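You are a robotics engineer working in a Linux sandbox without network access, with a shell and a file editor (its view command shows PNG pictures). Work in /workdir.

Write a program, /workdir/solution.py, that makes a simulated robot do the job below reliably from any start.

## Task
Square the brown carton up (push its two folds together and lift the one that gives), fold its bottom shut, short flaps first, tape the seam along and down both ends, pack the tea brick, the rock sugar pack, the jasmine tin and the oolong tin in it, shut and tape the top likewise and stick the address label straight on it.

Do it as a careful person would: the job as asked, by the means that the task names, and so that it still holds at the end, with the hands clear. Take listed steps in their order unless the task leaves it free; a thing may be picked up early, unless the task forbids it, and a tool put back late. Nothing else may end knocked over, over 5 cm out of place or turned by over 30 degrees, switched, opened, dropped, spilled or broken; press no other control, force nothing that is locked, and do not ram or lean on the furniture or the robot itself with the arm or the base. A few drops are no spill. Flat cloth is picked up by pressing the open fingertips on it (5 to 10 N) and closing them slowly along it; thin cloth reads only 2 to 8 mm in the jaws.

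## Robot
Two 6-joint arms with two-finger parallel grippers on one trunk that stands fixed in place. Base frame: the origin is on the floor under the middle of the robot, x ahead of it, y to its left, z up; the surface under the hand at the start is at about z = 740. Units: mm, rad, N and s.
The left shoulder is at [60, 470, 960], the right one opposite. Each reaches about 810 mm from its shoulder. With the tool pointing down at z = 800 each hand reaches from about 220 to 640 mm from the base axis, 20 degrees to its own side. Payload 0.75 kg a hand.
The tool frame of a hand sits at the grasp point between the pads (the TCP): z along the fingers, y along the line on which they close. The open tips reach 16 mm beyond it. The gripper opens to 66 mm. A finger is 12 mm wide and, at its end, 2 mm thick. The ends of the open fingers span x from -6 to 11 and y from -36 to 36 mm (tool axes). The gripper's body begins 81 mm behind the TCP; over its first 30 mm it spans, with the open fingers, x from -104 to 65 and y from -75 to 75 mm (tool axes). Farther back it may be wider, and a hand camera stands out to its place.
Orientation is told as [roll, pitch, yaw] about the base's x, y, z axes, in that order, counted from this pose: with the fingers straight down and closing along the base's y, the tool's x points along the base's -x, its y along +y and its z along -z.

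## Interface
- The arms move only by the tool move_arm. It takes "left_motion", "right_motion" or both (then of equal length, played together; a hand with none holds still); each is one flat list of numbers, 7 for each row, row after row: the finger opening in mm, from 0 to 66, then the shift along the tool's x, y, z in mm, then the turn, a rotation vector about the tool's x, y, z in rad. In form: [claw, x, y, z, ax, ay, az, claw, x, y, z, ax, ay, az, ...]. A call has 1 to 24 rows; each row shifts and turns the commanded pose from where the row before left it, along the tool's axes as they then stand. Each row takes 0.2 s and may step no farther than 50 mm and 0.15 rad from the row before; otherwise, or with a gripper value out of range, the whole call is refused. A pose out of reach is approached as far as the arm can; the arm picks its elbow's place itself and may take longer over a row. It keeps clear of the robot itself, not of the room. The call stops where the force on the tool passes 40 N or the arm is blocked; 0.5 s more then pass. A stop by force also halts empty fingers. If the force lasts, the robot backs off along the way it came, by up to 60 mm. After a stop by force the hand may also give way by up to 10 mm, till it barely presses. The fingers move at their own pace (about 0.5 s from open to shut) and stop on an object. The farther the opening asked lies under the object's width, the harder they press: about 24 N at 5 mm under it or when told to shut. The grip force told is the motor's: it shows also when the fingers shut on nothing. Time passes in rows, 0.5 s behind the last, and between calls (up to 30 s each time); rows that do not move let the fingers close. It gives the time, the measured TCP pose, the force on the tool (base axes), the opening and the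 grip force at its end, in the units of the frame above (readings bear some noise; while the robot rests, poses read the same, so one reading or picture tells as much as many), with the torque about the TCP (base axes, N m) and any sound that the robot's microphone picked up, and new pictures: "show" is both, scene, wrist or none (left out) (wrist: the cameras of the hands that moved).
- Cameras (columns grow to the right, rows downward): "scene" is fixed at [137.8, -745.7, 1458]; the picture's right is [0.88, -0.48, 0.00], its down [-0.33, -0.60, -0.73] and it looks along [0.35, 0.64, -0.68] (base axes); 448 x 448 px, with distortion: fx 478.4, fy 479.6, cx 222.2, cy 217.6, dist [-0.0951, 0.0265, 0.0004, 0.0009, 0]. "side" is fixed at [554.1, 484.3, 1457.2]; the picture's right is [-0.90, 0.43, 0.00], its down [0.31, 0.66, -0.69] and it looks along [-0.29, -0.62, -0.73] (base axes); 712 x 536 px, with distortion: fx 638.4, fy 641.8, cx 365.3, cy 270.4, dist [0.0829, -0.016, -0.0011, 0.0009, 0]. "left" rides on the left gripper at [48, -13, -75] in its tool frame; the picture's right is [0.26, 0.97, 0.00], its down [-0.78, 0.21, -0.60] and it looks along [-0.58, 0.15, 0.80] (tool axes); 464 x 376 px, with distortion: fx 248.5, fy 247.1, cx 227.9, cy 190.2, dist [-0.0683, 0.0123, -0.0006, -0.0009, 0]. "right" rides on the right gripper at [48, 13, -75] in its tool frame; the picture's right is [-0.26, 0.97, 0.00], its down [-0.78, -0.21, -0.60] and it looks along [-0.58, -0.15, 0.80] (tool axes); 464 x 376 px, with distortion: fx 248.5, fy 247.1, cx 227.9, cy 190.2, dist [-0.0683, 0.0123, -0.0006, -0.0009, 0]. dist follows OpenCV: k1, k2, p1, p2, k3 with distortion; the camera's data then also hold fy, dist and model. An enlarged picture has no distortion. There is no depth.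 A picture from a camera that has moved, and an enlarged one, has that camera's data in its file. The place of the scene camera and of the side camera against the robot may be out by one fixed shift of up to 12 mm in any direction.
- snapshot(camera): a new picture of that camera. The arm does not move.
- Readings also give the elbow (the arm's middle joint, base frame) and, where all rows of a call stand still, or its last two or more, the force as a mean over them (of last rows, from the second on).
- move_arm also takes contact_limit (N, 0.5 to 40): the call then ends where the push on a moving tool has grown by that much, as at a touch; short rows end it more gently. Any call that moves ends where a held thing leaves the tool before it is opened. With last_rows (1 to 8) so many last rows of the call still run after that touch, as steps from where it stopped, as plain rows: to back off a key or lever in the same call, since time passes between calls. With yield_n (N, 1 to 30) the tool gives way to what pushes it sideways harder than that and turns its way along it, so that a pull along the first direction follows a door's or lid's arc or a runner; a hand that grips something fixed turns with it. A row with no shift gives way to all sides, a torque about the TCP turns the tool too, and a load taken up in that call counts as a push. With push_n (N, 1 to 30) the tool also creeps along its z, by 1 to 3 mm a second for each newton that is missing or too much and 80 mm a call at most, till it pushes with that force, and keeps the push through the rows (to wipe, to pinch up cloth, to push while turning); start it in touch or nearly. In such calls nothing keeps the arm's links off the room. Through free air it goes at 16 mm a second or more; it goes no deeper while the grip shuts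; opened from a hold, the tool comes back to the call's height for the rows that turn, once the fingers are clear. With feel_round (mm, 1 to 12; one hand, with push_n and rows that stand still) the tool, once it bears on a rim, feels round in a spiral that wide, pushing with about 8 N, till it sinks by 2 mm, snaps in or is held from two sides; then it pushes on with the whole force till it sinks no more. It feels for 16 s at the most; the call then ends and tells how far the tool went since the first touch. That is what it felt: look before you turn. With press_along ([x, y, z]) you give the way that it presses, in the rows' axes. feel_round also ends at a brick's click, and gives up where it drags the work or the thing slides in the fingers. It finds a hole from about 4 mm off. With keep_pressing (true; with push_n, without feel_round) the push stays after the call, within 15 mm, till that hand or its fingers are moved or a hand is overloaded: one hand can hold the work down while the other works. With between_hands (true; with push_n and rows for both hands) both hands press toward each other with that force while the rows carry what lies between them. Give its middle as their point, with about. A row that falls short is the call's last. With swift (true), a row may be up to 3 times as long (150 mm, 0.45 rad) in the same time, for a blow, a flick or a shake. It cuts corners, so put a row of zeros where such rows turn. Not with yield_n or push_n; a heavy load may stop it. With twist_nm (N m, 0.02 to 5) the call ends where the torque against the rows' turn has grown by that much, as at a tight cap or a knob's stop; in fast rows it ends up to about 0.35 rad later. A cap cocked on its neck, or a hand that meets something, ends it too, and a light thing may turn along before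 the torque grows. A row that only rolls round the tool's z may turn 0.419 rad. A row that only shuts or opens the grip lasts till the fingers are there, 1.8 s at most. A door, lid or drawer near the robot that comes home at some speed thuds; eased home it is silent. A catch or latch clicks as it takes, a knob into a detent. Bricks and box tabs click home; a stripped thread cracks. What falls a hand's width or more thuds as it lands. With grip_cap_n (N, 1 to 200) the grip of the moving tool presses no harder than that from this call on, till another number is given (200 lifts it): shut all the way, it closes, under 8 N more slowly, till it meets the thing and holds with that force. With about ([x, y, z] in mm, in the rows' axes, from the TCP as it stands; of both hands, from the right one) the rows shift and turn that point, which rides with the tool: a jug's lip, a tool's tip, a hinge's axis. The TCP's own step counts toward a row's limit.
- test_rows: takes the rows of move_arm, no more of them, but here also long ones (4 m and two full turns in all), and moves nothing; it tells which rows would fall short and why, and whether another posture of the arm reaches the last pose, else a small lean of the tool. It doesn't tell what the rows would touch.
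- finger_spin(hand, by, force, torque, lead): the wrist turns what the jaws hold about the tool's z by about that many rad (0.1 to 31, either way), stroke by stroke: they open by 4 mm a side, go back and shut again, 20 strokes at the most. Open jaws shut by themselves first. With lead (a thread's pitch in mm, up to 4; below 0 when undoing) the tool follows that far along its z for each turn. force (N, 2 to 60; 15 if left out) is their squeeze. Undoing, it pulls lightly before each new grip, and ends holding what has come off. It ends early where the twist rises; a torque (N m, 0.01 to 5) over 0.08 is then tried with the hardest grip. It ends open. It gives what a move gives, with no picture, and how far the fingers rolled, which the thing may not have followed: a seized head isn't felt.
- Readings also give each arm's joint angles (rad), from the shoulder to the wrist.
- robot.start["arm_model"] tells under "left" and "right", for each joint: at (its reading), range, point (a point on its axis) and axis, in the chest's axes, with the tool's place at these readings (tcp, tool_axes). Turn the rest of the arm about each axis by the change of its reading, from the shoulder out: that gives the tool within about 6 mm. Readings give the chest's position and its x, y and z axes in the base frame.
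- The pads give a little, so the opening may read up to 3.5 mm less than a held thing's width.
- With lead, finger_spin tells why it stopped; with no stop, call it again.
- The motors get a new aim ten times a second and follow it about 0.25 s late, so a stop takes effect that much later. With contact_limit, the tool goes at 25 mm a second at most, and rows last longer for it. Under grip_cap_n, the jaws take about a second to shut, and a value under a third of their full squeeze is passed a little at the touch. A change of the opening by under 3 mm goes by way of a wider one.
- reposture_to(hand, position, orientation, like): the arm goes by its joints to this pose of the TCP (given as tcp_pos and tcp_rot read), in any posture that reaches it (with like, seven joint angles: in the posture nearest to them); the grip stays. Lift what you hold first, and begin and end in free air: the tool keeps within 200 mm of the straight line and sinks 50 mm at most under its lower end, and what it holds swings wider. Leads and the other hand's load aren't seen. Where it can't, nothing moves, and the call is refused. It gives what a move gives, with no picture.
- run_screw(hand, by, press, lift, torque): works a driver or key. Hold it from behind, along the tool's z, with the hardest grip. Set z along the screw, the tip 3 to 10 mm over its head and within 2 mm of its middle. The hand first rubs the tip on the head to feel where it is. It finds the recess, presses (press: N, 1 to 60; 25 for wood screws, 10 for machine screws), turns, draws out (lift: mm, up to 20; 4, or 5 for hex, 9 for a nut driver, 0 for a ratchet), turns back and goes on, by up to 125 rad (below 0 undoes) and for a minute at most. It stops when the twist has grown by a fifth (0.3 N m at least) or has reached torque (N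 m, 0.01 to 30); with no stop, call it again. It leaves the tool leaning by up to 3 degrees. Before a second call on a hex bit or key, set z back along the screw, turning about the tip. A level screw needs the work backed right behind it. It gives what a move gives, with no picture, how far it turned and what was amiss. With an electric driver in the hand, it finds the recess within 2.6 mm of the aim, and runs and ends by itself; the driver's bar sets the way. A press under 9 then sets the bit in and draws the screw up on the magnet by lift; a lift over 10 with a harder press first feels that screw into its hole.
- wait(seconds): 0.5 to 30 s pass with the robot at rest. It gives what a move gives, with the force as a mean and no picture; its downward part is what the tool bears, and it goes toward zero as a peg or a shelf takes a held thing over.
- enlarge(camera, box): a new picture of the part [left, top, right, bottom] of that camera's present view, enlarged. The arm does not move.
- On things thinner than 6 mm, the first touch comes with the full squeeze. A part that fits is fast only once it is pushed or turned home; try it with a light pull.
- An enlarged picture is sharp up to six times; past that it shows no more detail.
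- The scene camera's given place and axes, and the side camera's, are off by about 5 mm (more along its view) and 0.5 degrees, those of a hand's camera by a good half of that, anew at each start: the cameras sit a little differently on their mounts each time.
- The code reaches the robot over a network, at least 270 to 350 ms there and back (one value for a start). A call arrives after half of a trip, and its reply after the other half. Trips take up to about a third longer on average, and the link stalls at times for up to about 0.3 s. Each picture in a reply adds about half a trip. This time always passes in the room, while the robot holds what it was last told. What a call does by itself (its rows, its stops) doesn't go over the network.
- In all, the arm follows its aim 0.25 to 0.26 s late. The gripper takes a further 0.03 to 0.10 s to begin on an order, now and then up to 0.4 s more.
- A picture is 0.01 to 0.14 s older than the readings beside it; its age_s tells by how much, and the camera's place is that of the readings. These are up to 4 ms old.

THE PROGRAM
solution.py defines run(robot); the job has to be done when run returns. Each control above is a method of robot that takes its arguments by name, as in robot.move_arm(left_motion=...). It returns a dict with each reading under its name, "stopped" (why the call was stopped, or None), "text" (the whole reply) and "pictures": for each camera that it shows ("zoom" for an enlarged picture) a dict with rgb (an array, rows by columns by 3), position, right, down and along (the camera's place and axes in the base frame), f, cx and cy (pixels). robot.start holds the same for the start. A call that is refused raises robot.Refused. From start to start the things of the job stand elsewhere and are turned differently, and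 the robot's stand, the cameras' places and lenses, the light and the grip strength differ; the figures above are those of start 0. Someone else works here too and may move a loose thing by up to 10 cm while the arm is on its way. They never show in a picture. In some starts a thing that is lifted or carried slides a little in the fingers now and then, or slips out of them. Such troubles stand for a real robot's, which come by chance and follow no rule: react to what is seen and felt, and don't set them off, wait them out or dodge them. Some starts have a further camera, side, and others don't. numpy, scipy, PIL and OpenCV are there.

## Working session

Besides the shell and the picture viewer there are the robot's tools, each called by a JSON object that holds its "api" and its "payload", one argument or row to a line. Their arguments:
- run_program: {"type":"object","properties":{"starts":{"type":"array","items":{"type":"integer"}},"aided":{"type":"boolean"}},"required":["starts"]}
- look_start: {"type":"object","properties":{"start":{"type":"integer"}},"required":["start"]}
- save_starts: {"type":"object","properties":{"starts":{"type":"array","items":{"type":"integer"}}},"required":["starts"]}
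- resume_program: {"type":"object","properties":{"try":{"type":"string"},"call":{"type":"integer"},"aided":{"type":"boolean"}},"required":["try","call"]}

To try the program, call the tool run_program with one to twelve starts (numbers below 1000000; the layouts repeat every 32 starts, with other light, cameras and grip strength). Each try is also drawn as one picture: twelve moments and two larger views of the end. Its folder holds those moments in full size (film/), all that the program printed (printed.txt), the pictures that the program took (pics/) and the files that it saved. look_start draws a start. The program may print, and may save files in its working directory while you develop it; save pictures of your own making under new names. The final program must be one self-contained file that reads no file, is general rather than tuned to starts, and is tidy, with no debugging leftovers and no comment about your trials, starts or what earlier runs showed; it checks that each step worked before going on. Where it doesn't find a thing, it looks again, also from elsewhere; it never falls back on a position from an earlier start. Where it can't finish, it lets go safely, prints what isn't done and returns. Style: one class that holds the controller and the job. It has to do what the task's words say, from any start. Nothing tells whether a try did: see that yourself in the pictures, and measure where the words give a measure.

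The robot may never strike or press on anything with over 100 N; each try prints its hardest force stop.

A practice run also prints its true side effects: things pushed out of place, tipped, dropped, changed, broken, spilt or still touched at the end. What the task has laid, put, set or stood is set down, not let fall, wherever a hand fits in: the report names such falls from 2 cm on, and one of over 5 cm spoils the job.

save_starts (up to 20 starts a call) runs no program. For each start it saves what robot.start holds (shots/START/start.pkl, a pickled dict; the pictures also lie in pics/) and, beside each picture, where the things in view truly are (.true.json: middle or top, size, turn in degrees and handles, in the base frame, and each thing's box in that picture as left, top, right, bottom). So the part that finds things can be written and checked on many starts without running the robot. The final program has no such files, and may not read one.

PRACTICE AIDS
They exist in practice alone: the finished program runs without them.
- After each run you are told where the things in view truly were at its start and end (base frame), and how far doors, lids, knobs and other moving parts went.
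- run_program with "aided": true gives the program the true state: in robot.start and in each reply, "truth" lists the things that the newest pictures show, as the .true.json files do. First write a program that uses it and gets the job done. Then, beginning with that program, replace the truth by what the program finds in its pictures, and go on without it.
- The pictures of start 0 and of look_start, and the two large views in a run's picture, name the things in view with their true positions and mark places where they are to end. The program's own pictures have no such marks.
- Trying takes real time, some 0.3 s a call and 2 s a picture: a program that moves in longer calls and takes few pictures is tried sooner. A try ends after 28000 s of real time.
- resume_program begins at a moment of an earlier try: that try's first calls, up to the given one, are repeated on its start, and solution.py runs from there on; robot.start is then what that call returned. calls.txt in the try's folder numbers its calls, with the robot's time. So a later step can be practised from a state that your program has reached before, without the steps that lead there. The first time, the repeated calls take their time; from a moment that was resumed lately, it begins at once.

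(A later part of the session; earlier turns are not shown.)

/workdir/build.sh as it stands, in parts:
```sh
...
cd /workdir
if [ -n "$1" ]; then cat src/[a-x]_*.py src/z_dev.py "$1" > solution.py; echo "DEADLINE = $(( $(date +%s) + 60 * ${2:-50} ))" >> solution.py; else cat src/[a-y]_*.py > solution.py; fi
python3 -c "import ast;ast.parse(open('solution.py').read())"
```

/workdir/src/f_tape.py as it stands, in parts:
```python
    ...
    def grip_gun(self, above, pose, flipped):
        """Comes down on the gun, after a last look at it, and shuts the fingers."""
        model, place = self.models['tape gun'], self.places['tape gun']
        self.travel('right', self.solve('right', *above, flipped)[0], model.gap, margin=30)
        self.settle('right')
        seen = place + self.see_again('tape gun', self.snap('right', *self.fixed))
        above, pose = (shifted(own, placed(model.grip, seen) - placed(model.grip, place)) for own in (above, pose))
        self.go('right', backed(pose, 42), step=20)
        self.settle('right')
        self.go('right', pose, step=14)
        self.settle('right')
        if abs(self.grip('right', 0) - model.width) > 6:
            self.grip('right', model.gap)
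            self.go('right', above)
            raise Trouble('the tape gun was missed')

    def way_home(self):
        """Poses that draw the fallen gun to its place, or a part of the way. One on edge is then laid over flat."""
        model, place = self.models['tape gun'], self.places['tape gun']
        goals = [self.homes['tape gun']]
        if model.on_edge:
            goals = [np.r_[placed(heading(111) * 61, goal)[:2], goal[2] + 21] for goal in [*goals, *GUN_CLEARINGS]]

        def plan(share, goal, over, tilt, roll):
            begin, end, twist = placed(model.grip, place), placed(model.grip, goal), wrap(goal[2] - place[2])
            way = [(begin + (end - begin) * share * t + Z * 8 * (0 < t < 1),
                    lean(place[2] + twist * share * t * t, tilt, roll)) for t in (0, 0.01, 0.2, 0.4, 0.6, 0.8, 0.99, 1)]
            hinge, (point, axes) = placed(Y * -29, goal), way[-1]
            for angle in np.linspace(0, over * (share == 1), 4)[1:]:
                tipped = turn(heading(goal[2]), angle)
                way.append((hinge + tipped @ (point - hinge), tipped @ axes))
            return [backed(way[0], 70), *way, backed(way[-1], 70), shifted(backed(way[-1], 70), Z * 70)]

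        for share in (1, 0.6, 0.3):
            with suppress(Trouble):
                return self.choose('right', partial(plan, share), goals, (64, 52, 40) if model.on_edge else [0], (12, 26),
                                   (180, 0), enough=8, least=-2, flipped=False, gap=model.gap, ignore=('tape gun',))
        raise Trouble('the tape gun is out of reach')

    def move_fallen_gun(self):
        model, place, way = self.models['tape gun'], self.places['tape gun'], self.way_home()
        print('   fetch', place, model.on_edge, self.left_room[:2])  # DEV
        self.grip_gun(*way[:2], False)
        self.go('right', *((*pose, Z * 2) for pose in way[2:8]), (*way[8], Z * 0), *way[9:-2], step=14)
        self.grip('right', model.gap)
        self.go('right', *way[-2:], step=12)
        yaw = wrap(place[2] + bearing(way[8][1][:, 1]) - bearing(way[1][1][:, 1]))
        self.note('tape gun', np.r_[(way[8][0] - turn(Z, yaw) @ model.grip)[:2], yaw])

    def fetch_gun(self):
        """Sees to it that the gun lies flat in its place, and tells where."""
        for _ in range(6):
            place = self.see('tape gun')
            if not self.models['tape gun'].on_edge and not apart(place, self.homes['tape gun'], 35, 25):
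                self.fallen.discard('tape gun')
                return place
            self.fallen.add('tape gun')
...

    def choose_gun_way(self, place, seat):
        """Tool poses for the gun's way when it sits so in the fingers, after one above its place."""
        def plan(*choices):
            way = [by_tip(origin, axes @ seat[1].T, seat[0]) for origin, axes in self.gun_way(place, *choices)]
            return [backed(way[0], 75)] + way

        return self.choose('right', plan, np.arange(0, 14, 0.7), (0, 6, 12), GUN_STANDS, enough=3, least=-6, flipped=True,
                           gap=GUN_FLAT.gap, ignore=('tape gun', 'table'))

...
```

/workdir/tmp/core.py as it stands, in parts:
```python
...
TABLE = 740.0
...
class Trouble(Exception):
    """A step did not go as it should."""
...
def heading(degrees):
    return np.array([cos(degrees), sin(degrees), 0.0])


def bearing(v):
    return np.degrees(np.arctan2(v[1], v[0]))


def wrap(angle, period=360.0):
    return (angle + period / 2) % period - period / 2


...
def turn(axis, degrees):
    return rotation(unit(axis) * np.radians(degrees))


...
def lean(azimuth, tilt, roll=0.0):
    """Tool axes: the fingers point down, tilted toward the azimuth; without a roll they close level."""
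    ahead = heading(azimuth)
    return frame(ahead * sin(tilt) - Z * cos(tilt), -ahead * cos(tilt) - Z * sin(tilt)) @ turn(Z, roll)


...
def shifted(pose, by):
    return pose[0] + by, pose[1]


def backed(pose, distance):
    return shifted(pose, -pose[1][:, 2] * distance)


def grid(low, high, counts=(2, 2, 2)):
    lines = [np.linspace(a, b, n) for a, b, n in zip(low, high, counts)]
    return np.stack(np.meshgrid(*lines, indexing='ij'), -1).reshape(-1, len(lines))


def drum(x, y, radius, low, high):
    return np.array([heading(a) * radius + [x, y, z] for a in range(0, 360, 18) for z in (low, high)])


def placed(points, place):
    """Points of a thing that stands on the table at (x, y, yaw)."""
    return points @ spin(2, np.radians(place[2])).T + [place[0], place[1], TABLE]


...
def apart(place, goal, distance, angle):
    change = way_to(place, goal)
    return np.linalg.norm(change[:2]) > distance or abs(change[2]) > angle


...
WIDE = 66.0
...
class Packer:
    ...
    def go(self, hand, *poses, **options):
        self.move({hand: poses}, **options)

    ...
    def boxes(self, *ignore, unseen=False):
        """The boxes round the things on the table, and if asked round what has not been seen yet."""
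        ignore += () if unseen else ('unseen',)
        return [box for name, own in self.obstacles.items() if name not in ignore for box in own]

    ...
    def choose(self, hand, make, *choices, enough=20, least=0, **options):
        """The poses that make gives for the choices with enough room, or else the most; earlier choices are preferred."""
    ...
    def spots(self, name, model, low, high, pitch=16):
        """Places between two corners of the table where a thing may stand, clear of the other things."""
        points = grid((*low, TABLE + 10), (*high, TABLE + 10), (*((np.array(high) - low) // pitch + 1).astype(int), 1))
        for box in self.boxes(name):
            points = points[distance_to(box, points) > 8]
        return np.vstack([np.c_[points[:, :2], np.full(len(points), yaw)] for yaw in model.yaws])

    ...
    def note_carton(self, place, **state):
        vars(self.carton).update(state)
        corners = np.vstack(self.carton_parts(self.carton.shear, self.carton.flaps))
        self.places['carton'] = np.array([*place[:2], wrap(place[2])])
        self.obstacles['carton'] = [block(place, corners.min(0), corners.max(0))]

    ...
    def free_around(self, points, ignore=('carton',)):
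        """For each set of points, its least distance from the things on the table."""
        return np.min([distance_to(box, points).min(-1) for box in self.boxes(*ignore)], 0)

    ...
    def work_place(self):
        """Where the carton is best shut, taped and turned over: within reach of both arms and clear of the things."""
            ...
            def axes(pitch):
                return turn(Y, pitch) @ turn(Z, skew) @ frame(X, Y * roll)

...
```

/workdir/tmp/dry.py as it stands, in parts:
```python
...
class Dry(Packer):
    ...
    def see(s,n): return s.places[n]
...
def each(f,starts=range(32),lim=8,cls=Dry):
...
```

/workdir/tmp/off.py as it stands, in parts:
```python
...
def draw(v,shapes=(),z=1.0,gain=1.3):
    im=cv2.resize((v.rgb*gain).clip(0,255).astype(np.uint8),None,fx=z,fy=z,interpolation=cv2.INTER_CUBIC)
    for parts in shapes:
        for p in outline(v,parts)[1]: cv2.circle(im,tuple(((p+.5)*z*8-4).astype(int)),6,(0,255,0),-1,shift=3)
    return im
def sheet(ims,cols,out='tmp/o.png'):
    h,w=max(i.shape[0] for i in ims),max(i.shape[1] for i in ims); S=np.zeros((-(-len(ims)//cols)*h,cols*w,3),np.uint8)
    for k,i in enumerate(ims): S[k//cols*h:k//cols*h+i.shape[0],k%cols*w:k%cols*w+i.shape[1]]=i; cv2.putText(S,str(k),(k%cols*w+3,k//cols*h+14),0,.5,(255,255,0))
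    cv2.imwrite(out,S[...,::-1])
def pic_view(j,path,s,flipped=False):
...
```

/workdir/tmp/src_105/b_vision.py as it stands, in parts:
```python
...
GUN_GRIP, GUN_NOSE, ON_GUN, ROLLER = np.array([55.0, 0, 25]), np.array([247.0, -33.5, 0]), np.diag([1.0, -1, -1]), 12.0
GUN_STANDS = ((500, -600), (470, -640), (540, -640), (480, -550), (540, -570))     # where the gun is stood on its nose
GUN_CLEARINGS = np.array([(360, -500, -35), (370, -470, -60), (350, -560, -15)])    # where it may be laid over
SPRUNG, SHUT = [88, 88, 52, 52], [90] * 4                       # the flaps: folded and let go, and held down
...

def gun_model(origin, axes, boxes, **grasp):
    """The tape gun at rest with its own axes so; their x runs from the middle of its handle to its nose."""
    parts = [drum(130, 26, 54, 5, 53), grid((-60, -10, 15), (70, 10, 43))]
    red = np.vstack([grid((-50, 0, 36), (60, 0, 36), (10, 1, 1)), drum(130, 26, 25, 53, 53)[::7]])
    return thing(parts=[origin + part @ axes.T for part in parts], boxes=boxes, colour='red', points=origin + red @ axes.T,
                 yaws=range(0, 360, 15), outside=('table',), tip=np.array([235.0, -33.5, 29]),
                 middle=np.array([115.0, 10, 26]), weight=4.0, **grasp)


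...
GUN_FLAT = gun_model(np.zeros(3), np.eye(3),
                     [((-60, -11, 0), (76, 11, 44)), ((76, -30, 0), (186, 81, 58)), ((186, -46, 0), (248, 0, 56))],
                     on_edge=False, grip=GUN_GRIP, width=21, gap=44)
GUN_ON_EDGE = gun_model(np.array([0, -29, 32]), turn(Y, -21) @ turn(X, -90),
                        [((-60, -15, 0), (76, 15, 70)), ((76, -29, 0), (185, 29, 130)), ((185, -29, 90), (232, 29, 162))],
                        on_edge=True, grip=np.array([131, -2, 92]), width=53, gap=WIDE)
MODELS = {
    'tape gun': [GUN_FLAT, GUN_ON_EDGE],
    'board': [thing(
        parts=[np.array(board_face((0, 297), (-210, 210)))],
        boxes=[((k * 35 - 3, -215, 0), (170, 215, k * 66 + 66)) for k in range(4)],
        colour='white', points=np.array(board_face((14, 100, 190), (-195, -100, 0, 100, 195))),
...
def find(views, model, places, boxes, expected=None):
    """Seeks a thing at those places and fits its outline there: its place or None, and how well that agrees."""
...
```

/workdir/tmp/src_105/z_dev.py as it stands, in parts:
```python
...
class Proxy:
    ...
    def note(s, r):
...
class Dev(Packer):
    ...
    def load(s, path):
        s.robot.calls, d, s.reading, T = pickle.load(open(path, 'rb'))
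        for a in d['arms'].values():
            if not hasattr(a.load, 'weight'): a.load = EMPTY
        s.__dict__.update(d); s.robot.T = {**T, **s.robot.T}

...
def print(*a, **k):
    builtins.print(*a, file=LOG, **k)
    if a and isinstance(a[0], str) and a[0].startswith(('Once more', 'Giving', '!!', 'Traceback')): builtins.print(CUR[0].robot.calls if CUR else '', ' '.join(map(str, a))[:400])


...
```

View /workdir/tmp/o.png

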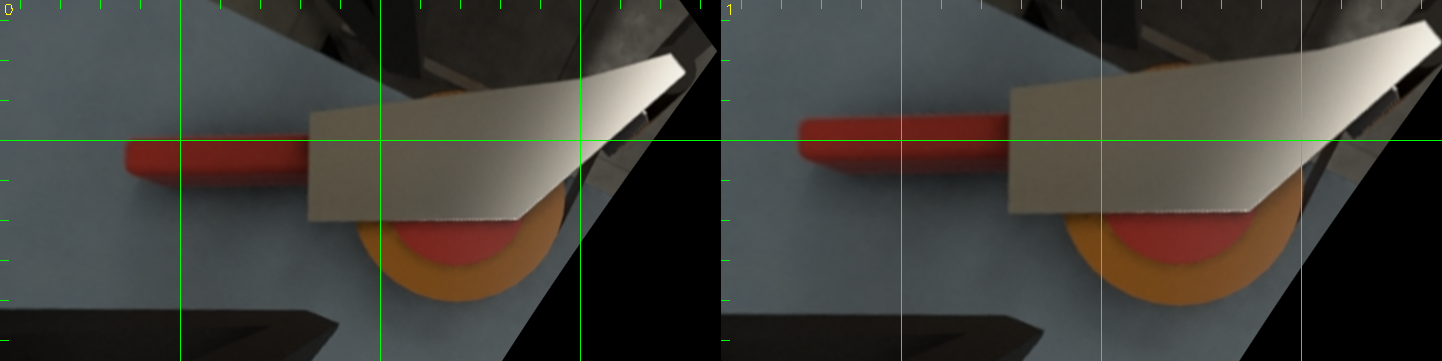

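```bash
cd /workdir && python3 - <<'EOF'
p='src/b_vision.py'; s=open(p).read()
s=s.replace('''def gun_model(origin, axes, boxes, **grasp):
    """The tape gun at rest with its own axes so; their x runs from the middle of its handle to its nose."""
    parts = [drum(130, 26, 54, 5, 53), grid((-60, -10, 15), (70, 10, 43))]
''','''def gun_model(origin, axes, boxes, **grasp):
    """The tape gun at rest with its own axes so; their x runs from the middle of its handle to its nose."""
    parts = [drum(130, 26, 54, 5, 53), grid((-60, -10, 15), (70, 10, 43))]
    if axes[2, 2] < -0.5:
        parts.append(np.array([(56, -13, 0), (56, 40, 0), (160, 40, 0), (244, -34, 0), (236, -43, 0)]))
''')
s=s.replace("on_edge=False, grip=GUN_GRIP, width=21, gap=44)","grip=np.array([40, 0, 25]), width=21, gap=44)")
s=s.replace("on_edge=True, grip=np.array([131, -2, 92]), width=53, gap=WIDE)\n","""grip=np.array([131, -2, 92]), width=53, gap=WIDE)
GUN_UPSIDE_DOWN = gun_model(Z * 50, turn(Y, -4) @ turn(X, 180),
                            [((-60, -11, 0), (60, 11, 40)), ((56, -81, 0), (186, 30, 62)), ((186, -20, 0), (248, 46, 68))],
                            grip=np.array([-40, 0, 21]), width=21, gap=44)
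""")
s=s.replace("[GUN_FLAT, GUN_ON_EDGE],","[GUN_FLAT, GUN_ON_EDGE, GUN_UPSIDE_DOWN],")
open(p,'w').write(s)

p='src/f_tape.py'; s=open(p).read()
a=s.index("    def way_home"); b=s.index("    def choose_gun_way")
s=s[:a]+'''    def way_home(self):
        """Poses that draw the fallen gun to its place, or a part of the way. One on edge is then laid over flat."""
        model, place = self.models['tape gun'], self.places['tape gun']
        goals, overs, tilts = [self.homes['tape gun']], [0], (12, -12, 26, -26, 40, -38)
        if model is GUN_ON_EDGE:
            goals = [np.r_[placed(heading(111) * 61, goal)[:2], goal[2] + 21] for goal in [*goals, *GUN_CLEARINGS]]
            overs = (64, 52, 40)

        def plan(share, goal, over, tilt, roll):
            begin, end, twist = placed(model.grip, place), placed(model.grip, goal), wrap(goal[2] - place[2])
            way = [(begin + (end - begin) * share * t + Z * 8 * (0 < t < 1),
                    lean(place[2] + twist * share * t * t, tilt, roll)) for t in (0, 0.01, 0.2, 0.4, 0.6, 0.8, 0.99, 1)]
            hinge, (point, axes) = placed(Y * -29, goal), way[-1]
            for angle in np.linspace(0, over * (share == 1), 4)[1:]:
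                tipped = turn(heading(goal[2]), angle)
                way.append((hinge + tipped @ (point - hinge), tipped @ axes))
            return [backed(way[0], 70), *way, backed(way[-1], 70), shifted(backed(way[-1], 70), Z * 70)]

        for share in (1, 0.6, 0.3):
            with suppress(Trouble):
                return self.choose('right', partial(plan, share), goals, overs, tilts, (180, 0), enough=8, least=-2,
                                   flipped=False, gap=model.gap, ignore=('tape gun',))
        raise Trouble('the tape gun is out of reach')

    def draw_gun_home(self):
        model, place, way = self.models['tape gun'], self.places['tape gun'], self.way_home()
        print('   fetch', place, model is GUN_ON_EDGE, self.left_room[:2])  # DEV
        self.grip_gun(*way[:2], False)
        self.go('right', *((*pose, Z * 2) for pose in way[2:8]), (*way[8], Z * 0), *way[9:-2], step=14)
        self.grip('right', model.gap)
        self.go('right', *way[-2:], step=12)
        yaw = wrap(place[2] + bearing(way[8][1][:, 1]) - bearing(way[1][1][:, 1]))
        self.note('tape gun', np.r_[(way[8][0] - turn(Z, yaw) @ model.grip)[:2], yaw])

    def turn_gun_over(self):
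        """Lifts the gun, which lies upside down, by its tail till it hangs, and lays it down on its other side."""
        place, home = self.places['tape gun'], self.homes['tape gun']
        tail, ahead = placed(GUN_UPSIDE_DOWN.grip, place), heading(home[2])

        def plan(stand, tilt, roll):
            top, yaw = np.array([*stand, TABLE + 315]), place[2] + 180
            way = [(tail + (top - tail) * (t, t, up), lean(yaw, tilt * (1 - t), roll))
                   for t, up in ((0, 0), (0.04, 0.15), (0.25, 0.5), (0.6, 0.85), (1, 1))]
            way += [(top, lean(yaw + wrap(home[2] - yaw) * t, 0, roll)) for t in (0.33, 0.67, 1)]
            way += [(placed(np.array([along, 0, up]), home), lean(home[2], tilt, roll))
                    for along, up, tilt in ((135, 315, 55), (35, 255, 45), (-45, 170, 32), (-70, 85, 20), (-70, 27, 12))]
            return [backed(way[0], 70), *way, backed(way[-1], 80)]

        way = self.choose('right', plan, GUN_STANDS, (0, -15, 15, -30, 30, -45), (180, 0), enough=8, least=-2,
                          flipped=False, gap=GUN_FLAT.gap, ignore=('tape gun',))
        print('   over', place, self.left_room[:2])  # DEV
        self.grip_gun(*way[:2], False)
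        self.go('right', *((*pose, Z * 3) for pose in way[2:-2]), (*way[-2], Z * 0), step=14)
        self.grip('right', GUN_FLAT.gap)
        self.go('right', way[-1], step=14)
        self.note('tape gun', home)

    def fetch_gun(self):
        """Sees to it that the gun lies flat in its place, and tells where."""
        for _ in range(6):
            place, model = self.see('tape gun'), self.models['tape gun']
            if model is GUN_FLAT and not apart(place, self.homes['tape gun'], 35, 25):
                self.fallen.discard('tape gun')
                return place
            self.fallen.add('tape gun')
            if model is GUN_UPSIDE_DOWN:
                self.turn_gun_over()
            else:
                self.draw_gun_home()
        raise Trouble('the tape gun cannot be brought back')

'''+s[b:]
s=s.replace("        tail, ahead = placed(GUN_UPSIDE_DOWN.grip, place), heading(home[2])\n","        tail = placed(GUN_UPSIDE_DOWN.grip, place)\n")
s=s.replace("above, pose = (shifted(own, placed(model.grip, seen) - placed(model.grip, place)) for own in (above, pose))","above, pose = (shifted(own, placed(model.grip, seen) - placed(model.grip, place)) for own in (above, pose))")
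open(p,'w').write(s)

p='src/z_dev.py'; s=open(p).read()
s=s.replace("s.__dict__.update(d); s.robot.T","d['models'] = {k: min(MODELS[k], key=lambda m: np.abs(m.parts[0] - v.parts[0]).sum() if m.parts[0].shape == v.parts[0].shape else 1e9) for k, v in d['models'].items()}\n        s.__dict__.update(d); s.robot.T")
open(p,'w').write(s)
EOF
cat > tmp/d13.py <<'EOF'
from dry import *
class D(Dry):
    def opening(s,h): return s.models['tape gun'].width
    def __init__(s,n): super().__init__(n); s.n=n
def f(j):
    n=j.n; rng=np.random.default_rng(n+int(sys.argv[2])); out=[]
    j.homes['carton']=j.work_place(); j.note_carton(j.homes['carton'],lying=False,flaps=SPRUNG)
    while 1:
        j.models['tape gun']=MODELS['tape gun'][int(sys.argv[1])]; yaw=rng.uniform(-180,180); p=np.r_[np.array([rng.uniform(430,540),rng.uniform(-660,-340)])-heading(yaw)[:2]*220,yaw]
        pts=np.vstack([placed(grid(*b,(3,3,2)),p) for b in j.models['tape gun'].boxes])
        if j.free_around(pts,('tape gun',))>5 and pts[:,0].min()>j.edge-50: break
    j.note('tape gun',p); j.fallen.add('tape gun')
    for k in range(6):
        m=j.models['tape gun']; p=j.places['tape gun']
        if m is GUN_FLAT and not apart(p,j.homes['tape gun'],35,25): return ' '.join(out)
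        try: j.turn_gun_over() if m is GUN_UPSIDE_DOWN else j.draw_gun_home()
        except Trouble as t: return ' '.join(out)+' !! %s %s %.0f'%(t,p.round(),j.left_room[0])
        r,c=j.left_room[:2]; w=j.left_room[2]; out.append('%s>%.0f'%(p.round(),r))
        if m is GUN_UPSIDE_DOWN: j.models['tape gun']=GUN_FLAT
        if m is GUN_ON_EDGE and np.linalg.norm(w[8][0]-w[11][0])>5:
            j.models['tape gun']=GUN_FLAT; q=j.places['tape gun']; j.note('tape gun',np.r_[placed(Y*-61,q)[:2],q[2]-21])
    return '!! many '+' '.join(out)
each(f,cls=D,lim=-50)
EOF
export OMP_NUM_THREADS=1; for m in 0 1 2; do echo model $m; python3 tmp/d13.py $m 0 | grep '!!'; done
cat > tmp/g7.py <<'EOF'
from off import *
for n,s,tag,files in ((105,1,'fail',['623_right','627_scene','628_side']),(105,1,'fail',['626_right','627_scene','628_side']),(105,9,'0',['155_right','153_scene','154_side']),(105,9,'0',['158_right','156_scene','157_side']),(105,9,'0',['131_right','129_scene','130_side']),(105,9,'0',['128_right','126_scene','127_side'])):
    j=load(n,s,tag); V=[pic_view(j,f'runs/{n}_start{s}/pics/{f}.png',s) for f in files]; j.obstacles.pop('tape gun')
    print(s,files[0],[(None if r[0] is None else r[0].round(),round(r[1],2)) for r in (find(V,m,j.spots('tape gun',m,(200,-850),(700,-60)),j.boxes('tape gun')) for m in MODELS['tape gun'])])
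EOF
python3 tmp/g7.py
```

```text
model 0
model 1
model 2
1  !! the right hand has no room [ 315. -630.    4.] -15 | 
10  !! the right hand has no room [ 617. -439. -126.] -25 | 
11  !! the right hand has no room [ 312. -649.   44.] -5 | 
18  !! the right hand has no room [ 331. -440.  -36.] -3 | 
19  !! the right hand has no room [ 339. -467.  -29.] -7 | 
21  !! the right hand has no room [ 539. -649.  101.] -9 | 
22  !! the right hand has no room [ 305. -468.  -48.] -10 | 
31  !! the right hand has no room [ 618. -570.  145.] -12 | 
1 623_right [(array([ 569., -808.,  207.]), np.float64(0.35)), (array([ 571., -803.,  201.]), np.float64(0.26)), (array([ 564., -813.,  206.]), np.float64(0.52))]
1 626_right [(array([ 540., -823.,  207.]), np.float64(0.19)), (array([ 561., -807.,  191.]), np.float64(0.2)), (array([ 562., -815.,  206.]), np.float64(0.54))]
9 155_right [(array([ 450., -527.,  160.]), np.float64(0.24)), (array([ 455., -516.,  154.]), np.float64(0.12)), (array([ 456., -524.,  161.]), np.float64(0.35))]
9 158_right [(array([ 435., -524.,  158.]), np.float64(0.32)), (None, 0.1), (array([ 450., -525.,  160.]), np.float64(0.49))]
9 131_right [(array([ 380., -647.,   13.]), np.float64(0.74)), (array([ 378., -644.,   11.]), np.float64(0.31)), (array([ 372., -645.,   11.]), np.float64(0.24))]
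9 128_right [(array([ 380., -647.,   13.]), np.float64(0.73)), (array([ 378., -644.,   11.]), np.float64(0.28)), (array([ 372., -645.,   11.]), np.float64(0.24))]
```

```bash
cd /workdir && python3 - <<'EOF'
p='src/f_tape.py'; s=open(p).read()
a=s.index("    def turn_gun_over"); b=s.index("    def fetch_gun")
s=s[:a]+'''    def turn_gun_over(self):
        """Lifts the gun, which lies upside down, by its tail till it hangs, and lays it down on its other side."""
        place = self.places['tape gun']
        tail, yaw = placed(GUN_UPSIDE_DOWN.grip, place), place[2] + 180

        def plan(goal, stand, tilt, roll):
            top = np.array([*stand, TABLE + 315])
            way = [(tail + (top - tail) * (t, t, up), lean(yaw, tilt * (1 - t), roll))
                   for t, up in ((0, 0), (0.04, 0.15), (0.25, 0.5), (0.6, 0.85), (1, 1))]
            way += [(top, lean(yaw + wrap(goal[2] - yaw) * t, 0, roll)) for t in (0.33, 0.67, 1)]
            way += [(placed(np.array([along, 0, up]), goal), lean(goal[2], tilt, roll))
                    for along, up, tilt in ((135, 315, 55), (35, 255, 40), (-45, 170, 22), (-70, 85, 8), (-70, 27, 0))]
            return [backed(way[0], 70), *way, backed(way[-1], 80)]

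        try:
            way = self.choose('right', plan, [self.homes['tape gun'], *GUN_CLEARINGS], GUN_STANDS[::3],
                              (0, -15, 15, -30, 30, -45), (180, 0), enough=8, least=-2, flipped=False, gap=GUN_FLAT.gap,
                              ignore=('tape gun',))
        except Trouble:
            return self.draw_gun_home()
        print('   over', place, self.left_room[:2])  # DEV
        self.grip_gun(*way[:2], False)
        self.go('right', *((*pose, Z * 3) for pose in way[2:-2]), (*way[-2], Z * 0), step=14)
        self.grip('right', GUN_FLAT.gap)
        self.go('right', way[-1], step=14)
        self.note('tape gun', np.r_[way[-2][0][:2], bearing(way[-6][1][:, 2])])

'''+s[b:]
open(p,'w').write(s)
p='src/b_vision.py'; s=open(p).read()
s=s.replace("GUN_CLEARINGS = np.array([(360, -500, -35), (370, -470, -60), (350, -560, -15)])    # where it may be laid over","GUN_CLEARINGS = np.array([(360, -500, -35), (370, -470, -60), (350, -560, -15), (390, -650, 30)])   # to lay it over at")
open(p,'w').write(s)
p='tmp/d13.py'; s=open(p).read()
s=s.replace("        if m is GUN_UPSIDE_DOWN: j.models","        if m is GUN_UPSIDE_DOWN and len(w)==15: j.models")
open(p,'w').write(s)
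EOF
export OMP_NUM_THREADS=1; python3 tmp/d13.py 2 0 | cut -c1-150 | head -32;  python3 tmp/d13.py 2 100 | grep '!!'
```

```text
0 [ 316. -814.   49.]>5 [ 262. -686.   15.]>9 | 
1 [ 315. -630.    4.]>5 [ 269. -547.    7.]>8 | 
2 [ 520. -369. -112.]>5 [ 436. -554.   -6.]>8 | 
3 [ 645. -291. -149.]>6 [ 414. -548.   32.]>9 | 
4 [ 520. -589.  109.]>5 [ 333. -547.    9.]>9 | 
5 [ 593. -702.  110.]>5 [ 303. -460.  -35.]>9 | 
6 [ 366. -638.   63.]>5 [ 335. -642.   10.]>9 | 
7 [ 373. -567.   45.]>5 [ 293. -636.   11.]>9 | 
8 [ 436. -363.  -62.]>6 [ 310. -645.   24.]>9 | 
9 [ 612. -627.  133.]>5 [ 303. -460.  -35.]>9 | 
10 [ 617. -439. -126.]>5 [ 303. -460.  -35.]>9 | 
11 [ 312. -649.   44.]>5 [ 297. -585.   -6.]>8 | 
12 [ 533. -379.  -90.]>5 [ 385. -609.   31.]>9 | 
13 [ 669. -566.  131.]>6 [ 303. -460.  -35.]>9 | 
14 [ 577. -627.  119.]>5 [ 288. -639.    9.]>9 | 
15 [ 442. -756.   69.]>5 [ 293. -588.   10.]>9 | 
16 [ 371. -474.  -55.]>5 [ 369. -535.   -0.]>9 | 
17 [ 571. -663.  124.]>5 [ 344. -633.   10.]>9 | 
18 [ 331. -440.  -36.]>5 [ 349. -504.   -4.]>8 | 
19 [ 339. -467.  -29.]>5 [ 292. -534.   11.]>8 | 
20 [ 439. -405.  -79.]>5 [ 329. -685.   30.]>8 | 
21 [ 539. -649.  101.]>5 [ 336. -486.   -2.]>9 | 
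22 [ 305. -468.  -48.]>5 [ 329. -513.   -6.]>9 | 
23 [ 425. -825.   70.]>5 [ 291. -635.   10.]>9 | 
24 [ 272. -487.    2.]>5 [ 288. -590.   10.]>9 | 
25 [ 547. -404. -122.]>5 [ 337. -556.    7.]>9 | 
26 [ 469. -699.   77.]>5 [ 286. -648.    5.]>9 | 
27 [ 394. -829.   71.]>5 [ 278. -611.    1.]>9 | 
28 [ 659. -591.  127.]>6 [ 303. -460.  -35.]>9 | 
29 [ 423. -434.  -85.]>5 [ 317. -605.   17.]>9 | 
30 [ 497. -411.  -95.]>5 [ 363. -497.   11.]>9 | 
31 [ 618. -570.  145.]>5 [ 303. -460.  -35.]>9 | 
8  !! the tape gun is out of reach [ 635. -795.  128.] -3 | 
18  !! the tape gun is out of reach [ 733. -664.  155.] -49 | 
19  !! the tape gun is out of reach [ 722. -458.  164.] -8 | 
27  !! the tape gun is out of reach [ 733. -629.  166.] -50 | 
```

```bash
cd /workdir && sed -n '/==== 2/,/==== 3/p' runs/105_start3/log.txt | cut -c1-220 | head -90; sed -n '/==== 2/,/==== 3/p' runs/105_start2/log.txt | cut -c1-220 | head -50
```

```text
==== 2 squaring the carton up
46 flat [ 472.1 -167.5  -90.1] true [-2.1 -2.5  0.1] change [-92.1 -72.5   0.1] 1.0
   JUMP 51 brown carton [-64. -32.   0.] 22
57 flat [ 439.3 -192.4  -67.3] true [-2.  -2.2  0.3] change [-59.3   2.4 -28.7] 1.0
69 flat [ 438.1 -184.4  -73.2] true [-0.7 -2.1  0.2] change [-58.1  -5.6 -22.8] 1.0
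79 flat [ 441.3 -183.6  -72.7] true [-2.9 -1.9 -0.3] change [-61.3  -6.4 -23.3] 1.0
90 flat [ 438.8 -178.7  -74.7] true [-1.1 -2.6 -0.3] change [-58.8 -11.3 -21.3] 1.0
   touch left -1.0 [-3.3 -2.5 -0.5]
   touch right -0.3 [-3.3 -2.5 -0.5]
Once more, as the arm stopped: stopped in row 4 (left hand): the force on the tool passed its limit at 40 N (the readings are from after the stop); the commanded pose is now the measured one.
124 flat [ 442.6 -185.9  -74.5] true [-1.5 -2.   0.5] change [-62.6   5.9 -21.5] 1.0
134 flat [ 441.  -184.2  -75.7] true [-2.6 -2.4 -0.3] change [-61.    4.2 -20.3] 1.0
145 flat [ 439.6 -179.6  -76.5] true [-2.3 -1.   0.5] change [-59.6 -10.4 -19.5] 1.0
156 flat [ 439.3 -180.7  -77.3] true [-2.3 -1.3  0.3] change [-59.3  -9.3 -18.7] 1.0
166 flat [ 439.9 -179.4  -76.8] true [-1.9 -2.6 -0.2] change [-59.9 -10.6 -19.2] 1.0
   touch left -1.3 [-1.6 -2.6  0.3]
   touch right -0.6 [-1.6 -2.6  0.3]
Once more, as the arm stopped: stopped in row 3 (left hand): the force on the tool passed its limit at 41 N (the readings are from after the stop); the commanded pose is now the measured one.
198 flat [ 441.6 -182.   -76.4] true [-1.3 -2.6  0.4] change [-61.6   2.  -19.6] 1.0
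208 flat [ 443.  -180.4  -75.8] true [-2.7 -2.2 -0.2] change [-63.   -9.6 -20.2] 1.0
218 flat [ 443.5 -180.8  -75.6] true [-3.2 -1.8 -0.4] change [-63.5   0.8 -20.4] 1.0
229 flat [ 443.3 -179.7  -75.5] true [-1.6 -1.6  0.5] change [-63.3 -10.3 -20.5] 1.0
239 flat [ 443.8 -178.7  -75. ] true [-2.1 -1.6 -0. ] change [-63.8 -11.3 -21. ] 1.0
   touch left -0.8 [-2.6 -2.4 -0.1]
   touch right -0.1 [-2.6 -2.4 -0.1]
Once more, as the arm stopped: stopped in row 4 (left hand): the force on the tool passed its limit at 40 N (the readings are from after the stop); the commanded pose is now the measured one.
269 flat [ 444.1 -177.6  -74.9] true [-2.4 -2.7 -0.1] change [-64.1 -12.4 -21.1] 1.0
279 flat [ 443.  -177.7  -75. ] true [-1.3 -2.6 -0. ] change [-63.  -12.3 -21. ] 1.0
290 flat [ 444.1 -178.3  -75.2] true [-2.4 -2.   0.2] change [-64.1 -11.7 -20.8] 1.0
300 flat [ 445.1 -178.3  -75.2] true [-2.4 -2.   0.2] change [-65.1 -11.7 -20.8] 1.0
311 flat [ 444.6 -178.6  -75.4] true [-1.9 -2.7  0.4] change [-64.6 -11.4 -20.6] 1.0
   touch left -0.6 [-2.8 -2.9 -0.2]
   touch right 8.1 [-2.8 -2.9 -0.2]
Once more, as the right fingertips came down on something.
341 flat [ 447.  -178.1  -74.8] true [-3.3 -2.2 -0.2] change [-67.  -11.9 -21.2] 1.0
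351 flat [ 444.1 -178.7  -75.4] true [-1.4 -1.6  0.4] change [-64.1 -11.3 -20.6] 1.0
363 flat [ 443.  -178.2  -76. ] true [-2.7 -1.4  0. ] change [-63.  -11.8 -20. ] 1.0
375 flat [ 444.1 -177.4  -75.8] true [-2.7 -3.3 -0.2] change [-64.1 -12.6 -20.2] 1.0
389 flat [ 444.2 -178.6  -75.3] true [-0.4 -1.7  0.3] change [-64.2 -11.4 -20.7] 1.0
   touch left -1.3 [-2.  -2.9 -0.3]
   touch right 0.3 [-2.  -2.9 -0.3]
Once more, as the arm stopped: stopped in row 5 (left hand): the force on the tool passed its limit at 40 N (the readings are from after the stop); the commanded pose is now the measured one.
420 flat [ 446.5 -183.5  -75.9] true [-3.2 -2.2 -0.1] change [-66.5 -16.5  -8.1] 1.0
431 flat [ 438.7 -173.7  -67.6] true [-2.7 -2.5 -0.4] change [-58.7 -16.3 -28.4] 1.0
441 flat [ 440.5 -169.5  -73.5] true [-2.1 -2.1  0.5] change [-60.5 -20.5 -22.5] 1.0
451 flat [ 441.1 -171.8  -75. ] true [-2.4 -1.5 -0. ] change [-61.1 -18.2 -21. ] 1.0
461 flat [ 440.5 -170.6  -75.1] true [-2.8 -1.7  0.1] change [-60.5 -19.4 -20.9] 1.0
   touch left -1.7 [-3.4 -2.4 -0.2]
   touch right -0.4 [-3.4 -2.4 -0.2]
!! step 2 squaring the carton up: the arm stopped: stopped in row 4 (left hand): the force on the tool passed its limit at 40 N (the readings are from after the stop); the commanded pose is now the measured one ['attempt
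[fail call 486 t 1084 cpu 74]
==== 2 squaring the carton up
41 flat [ 439.6 -267.4 -102.8] true [ 3.4  1.4 -0.2] change [-39.6  17.4  18.8] 1.0
   JUMP 45 brown carton [-59.  19.   0.] 18
51 flat [ 403.8 -248.9  -84.8] true [ 2.2  1.2 -0.2] change [0. 0. 0.] 1.0
   touch left -2.7 [ 2.2  1.2 -0.2]
   touch right -2.0 [ 2.2  1.2 -0.2]
Once more, as the arm stopped: stopped in row 5 (left hand): the force on the tool passed its limit at 40 N (the readings are from after the stop); the commanded pose is now the measured one.
69 flat [ 403.9 -249.6  -84.8] true [3.5 1.1 0.8] change [0. 0. 0.] 1.0
   touch left -2.6 [3.5 1.1 0.8]
   touch right -2.3 [3.5 1.1 0.8]
Once more, as the arm stopped: stopped in row 4 (left hand): the force on the tool passed its limit at 40 N (the readings are from after the stop); the commanded pose is now the measured one.
91 flat [ 403.7 -250.1  -84.6] true [3.7 0.5 0.6] change [0. 0. 0.] 1.0
   touch left -2.2 [3.7 0.5 0.6]
   touch right -2.0 [3.7 0.5 0.6]
106 push l F[ 0. 13. -2.] lag[1. 6. 1.] g0 r F[  2. -15.   1.] lag[-4.  5. -0.] g0 
     (array([ 399., -164.,  742.]), -85.0, 0) LW=2
107 lift l F[-1. 13. -1.] lag[-0.  5.  1.] g0 r F[  3. -13.  -2.] lag[-6.  5. -1.] g0 
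     (array([ 398., -164.,  749.]), -85.0, 3) LW=2
109 40 l F[0. 1. 9.] lag[1. 4. 1.] g0 r F[ 0. -1. -3.] lag[-4. 12. -1.] g0 
     (array([ 399., -172.,  742.]), -84.0, 0) LW=2
111 84 l F[ 5. -5. -0.] lag[-2.  3. -0.] g0 r F[-4. -1. -1.] lag[-14.   4. -18.] g0 
     (array([ 399., -172.,  742.]), -84.0, 0) LW=2
Once more, as the fold did not come up.
120 flat [ 404.2 -252.3  -84.5] true [3.2 0.7 0.5] change [0. 0. 0.] 1.0
   touch left -2.9 [3.2 0.7 0.5]
   touch right -2.0 [3.2 0.7 0.5]
130 push l F[-0. 15.  1.] lag[1. 4. 0.] g0 r F[  4. -16.  -1.] lag[-4.  2. -2.] g0 
     (array([ 401., -168.,  742.]), -85.0, 0) LW=2
131 lift l F[-1. 13. -1.] lag[1. 3. 1.] g0 r F[  2. -14.  -2.] lag[-6.  3. -4.] g0 
     (array([ 400., -169.,  742.]), -85.0, 0) LW=9
133 40 l F[ 1.  2. 14.] lag[1. 3. 1.] g0 r F[ 1. -6.  1.] lag[ 1. -0.  0.] g0 
     (array([ 402., -169.,  742.]), -84.0, 0) LW=41
135 84 l F[ 4. -2.  1.] lag[2. 3. 1.] g0 r F[-1. -5. 19.] lag[ 1.  2. -0.] g0 
     (array([ 408., -167.,  745.]), -86.0, 2) LW=87
138 137 l F[ 4. -4. -1.] lag[-1.  1.  2.] g0 r F[-4. -7. 12.] lag[ 1. -4. -1.] g0 
     (array([ 406., -169.,  742.]), -87.0, 0) LW=135
[2 call 140 t 391 cpu 41]
==== 3 standing it bottom up
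```

```bash
cd /workdir && ls runs/105_start3/pics/*.png | sed -n '28,60p' | xargs -n1 basename | tr '\n' ' '; cat runs/105_start3/printed.txt | tail -5 | cut -c1-300; python3 - <<'EOF'
import sys; sys.path.insert(0,'tmp')
from off import *
j=load(105,3,'fail'); print({k:v.round() for k,v in j.places.items()}, j.edge)
for k,t in j.T.items():
    if 'centre' in t and 'carton ' not in k: print(k,t['centre'],t['size'],t['yaw'])
EOF
```

```text
052_left.png 053_right.png 054_scene.png 055_side.png 058_left.png 061_left.png 062_right.png 063_scene.png 074_left.png 075_right.png 076_scene.png 087_left.png 088_right.png 090_scene.png 099_left.png 100_right.png 101_scene.png 111_left.png 112_right.png 113_scene.png 123_left.png 124_right.png 125_scene.png 148_left.png 149_right.png 150_scene.png 159_left.png 160_right.png 161_scene.png 171_left.png 172_right.png 173_scene.png 183_left.png 189 Once more, as the arm stopped: stopped in row 3 (left hand): the force on the tool passed its limit at 41 N (the readings are from after the stop); the commanded pose is now the measured one.
260 Once more, as the arm stopped: stopped in row 4 (left hand): the force on the tool passed its limit at 40 N (the readings are from after the stop); the commanded pose is now the measured one.
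332 Once more, as the right fingertips came down on something.
411 Once more, as the arm stopped: stopped in row 5 (left hand): the force on the tool passed its limit at 40 N (the readings are from after the stop); the commanded pose is now the measured one.
486 !! step 2 squaring the carton up: the arm stopped: stopped in row 4 (left hand): the force on the tool passed its limit at 40 N (the readings are from after the stop); the commanded pose is now the measured one ['attempt', 'once', 'open_tube', 'move', 'play']
{'carton': array([ 442., -171.,  -75.]), 'tape gun': array([ 481., -507.,   32.]), 'board': array([ 759., -215.,   -5.]), 'label': array([650., 160., -26.]), 'tea brick': array([473.,  84., 287.]), 'rock sugar pack': array([513., 302., 165.]), 'jasmine tin': array([349., 101., -62.]), 'oolong tin': array([475., 214., -15.])} 290.0
brown carton [420.0, -102.0, 742.0] [220.0, 101.0, 4.0] -75.0
tea brick [469.0, 89.0, 753.0] [85.0, 52.0, 26.0] -74.0
rock sugar pack [514.0, 300.0, 758.0] [75.0, 50.0, 36.0] 166.0
jasmine tin [347.0, 98.0, 760.0] [54.0, 54.0, 40.0] -3.0
oolong tin [474.0, 212.0, 760.0] [54.0, 54.0, 40.0] 18.0
address label [652.0, 158.0, 815.0] [70.0, 100.0, 0.0] -117.0
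red tape gun [564.0, -452.0, 769.0] [307.0, 125.0, 58.0] 26.0
label feeder [682.0, 143.0, 777.0] [120.0, 118.0, 75.0] -117.0
```

View /workdir/runs/105_start3/film.png

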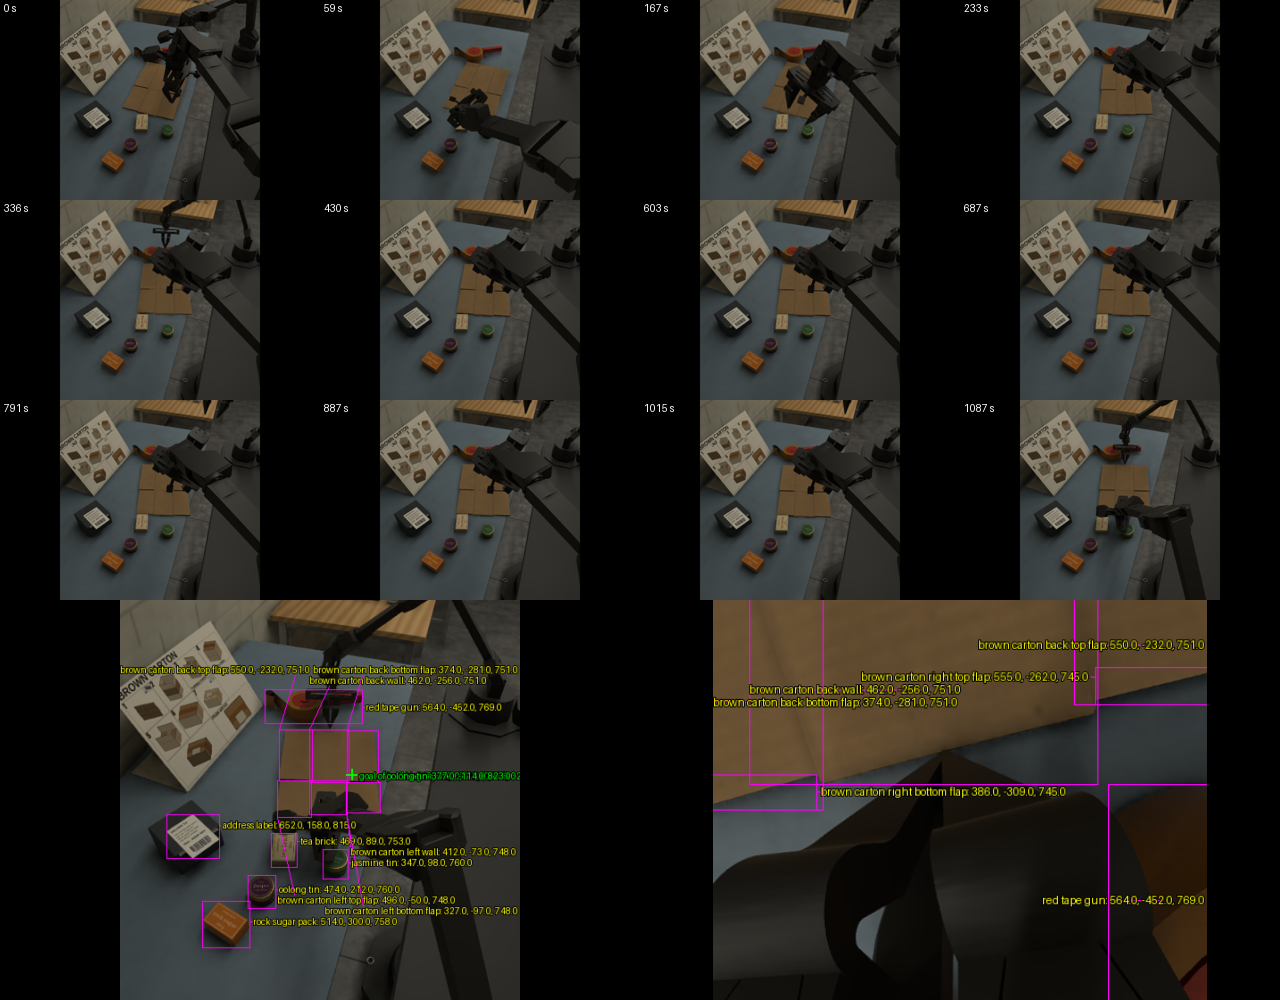

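```bash
cd /workdir && for s in 13 16 22 31 18; do echo == $s; sed -n '/==== 8/,/==== 9/p' runs/105_start$s/log.txt | grep -E "Once|in carton|spot|carry|slide" | cut -c1-170 | grep -A4 -B1 -E "left the tool"; done; grep -n "in carton" runs/105_start13/log.txt; python3 - <<'EOF'
import json,glob
for s in (13,):
    for f in sorted(glob.glob(f'runs/105_start{s}/pics/*_right.json')):
        d=json.load(open(f))
        if d['along'][2]<-0.7 and 1050<d['position'][2]<1200 and -330<d['position'][1]<-80: print(f,[round(x) for x in d['position']])
EOF
```

```text
== 13
413 spot rock sugar pack 1 [436. 266.  21.] 0.93 err [-4.  0.] yaw 0 tilt 0
Once more, as the arm stopped: stopped in row 6 (left hand): the held thing left the tool; the commanded pose is now the measured one.
   in carton {'tea brick': 115, 'rock sugar pack': 105, 'jasmine tin': 0, 'oolong tin': 0}
429 spot jasmine tin 3 [333.  70. -19.] 0.81 err [-7.  1.] yaw -67 tilt 0
433 spot jasmine tin 1 [335.  68. -17.] 1.00 err [-5. -1.] yaw -65 tilt 0
457 spot oolong tin 3 [298. 177.  -7.] 0.86 err [-7. -2.] yaw -54 tilt 0
== 16
445 spot jasmine tin 1 [392.  55.   7.] 1.00 err [ 5. -4.] yaw 40 tilt 0
Once more, as the arm stopped: stopped in row 4 (right hand): the held thing left the tool; the commanded pose is now the measured one.
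   in carton {'tea brick': 142, 'rock sugar pack': 196, 'jasmine tin': 0, 'oolong tin': 3}
461 spot jasmine tin 3 [404.  73. -42.] 0.63 err [ 5. -2.] yaw -9 tilt 0 | [405.  76. 177.] 0.59 err [6. 1.] yaw 30 tilt 0
464 spot jasmine tin 1 [403.  72. -12.] 1.00 err [ 4. -3.] yaw 21 tilt 0
488 spot oolong tin 3 [324. 275. -15.] 0.71 err [ 4. -6.] yaw 72 tilt 0
== 22
449 spot oolong tin 1 [536.  30. -19.] 0.82 err [-1. -3.] yaw -32 tilt 0
Once more, as the arm stopped: stopped in row 4 (left hand): the held thing left the tool; the commanded pose is now the measured one.
   in carton {'tea brick': 149, 'rock sugar pack': 243, 'jasmine tin': 71, 'oolong tin': 7}
464 spot oolong tin 3 [528.  35. -86.] 0.76 err [ 3. -8.] yaw 81 tilt 0 | [524.  38. 288.] 0.50 err [-1. -5.] yaw -85 tilt 0
   carry oolong tin 16.0 left 20 0 [360.  40.   0.]
466 spot oolong tin 1 [523.  39.  -5.] 0.91 err [-2. -4.] yaw -18 tilt 0
== 31
505 spot jasmine tin 1 [252. 100. -15.] 0.72 err [0. 1.] yaw 30 tilt 0
Once more, as the arm stopped: stopped in row 4 (right hand): the held thing left the tool; the commanded pose is now the measured one.
   in carton {'tea brick': 107, 'rock sugar pack': 203, 'jasmine tin': 0, 'oolong tin': 8}
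519 spot jasmine tin 3 [245. 105. -18.] 0.64 err [-1. -2.] yaw 15 tilt 0 | [250. 110. -43.] 0.48 err [4. 3.] yaw -10 tilt 0
522 spot jasmine tin 1 [247. 107.  -3.] 0.74 err [1. 0.] yaw 30 tilt 0
547 spot oolong tin 3 [350. 276.  15.] 0.74 err [0. 0.] yaw -4 tilt 0
== 18
286 spot tea brick 1 [559. 182. 105.] 0.81 err [-3. -1.] yaw -0 tilt 0
Once more, as the arm stopped: stopped in row 9 (left hand): the held thing left the tool; the commanded pose is now the measured one.
   in carton {'tea brick': 0, 'rock sugar pack': 68, 'jasmine tin': 0, 'oolong tin': 0}
300 spot tea brick 3 [552. 168.  86.] 0.67 err [-4. -4.] yaw -1 tilt 0 | [551. 158.  99.] 0.38 err [ -5. -14.] yaw 12 tilt 0 | [532.  80. 118.] 0.13 err [-24. -92.] yaw 3
   carry tea brick 14.898948437954356 left 44 180 [400.  40.  15.]
303 spot tea brick 1 [552. 173.  86.] 0.82 err [-4.  1.] yaw -1 tilt 0
213:   in carton {'tea brick': 115, 'rock sugar pack': 105, 'jasmine tin': 0, 'oolong tin': 0}
232:   in carton {'tea brick': 135, 'rock sugar pack': 128, 'jasmine tin': 62, 'oolong tin': 25}
runs/105_start13/pics/462_right.json [376, -259, 1182]
runs/105_start13/pics/529_right.json [445, -230, 1085]
runs/105_start13/pics/765_right.json [385, -286, 1082]
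```

```bash
cd /workdir && cat > tmp/k4.py <<'EOF'
from off import *
ims=[]
for s,tag in ((13,'8'),(16,'8'),(26,'8'),(18,'8')):
    j=load(105,s,tag); n=0
    for f in sorted(glob.glob(f'runs/105_start{s}/pics/*_right.json'),key=lambda f:int(f.split('/')[-1].split('_')[0])):
        d=json.load(open(f))
        if d['along'][2]<-0.7 and 1050<d['position'][2]<1250 and -330<d['position'][1]<-80 and 280<int(f.split('/')[-1][:3])<680 and n<2:
            v=pic_view(j,f[:-5]+'.png',s); n+=1
            im=draw(v); m=im.copy(); m[v.masks['rock sugar pack']]=(255,0,255); m[v.masks['tea brick']]=(0,255,255); m[v.masks['jasmine tin']]=(0,255,0); m[v.masks['oolong tin']]=(0,0,255)
            ims+=[im[20:330,60:420],m[20:330,60:420]]
sheet(ims[:16],4)
EOF
python3 tmp/k4.py
```

```text
(no output)
```

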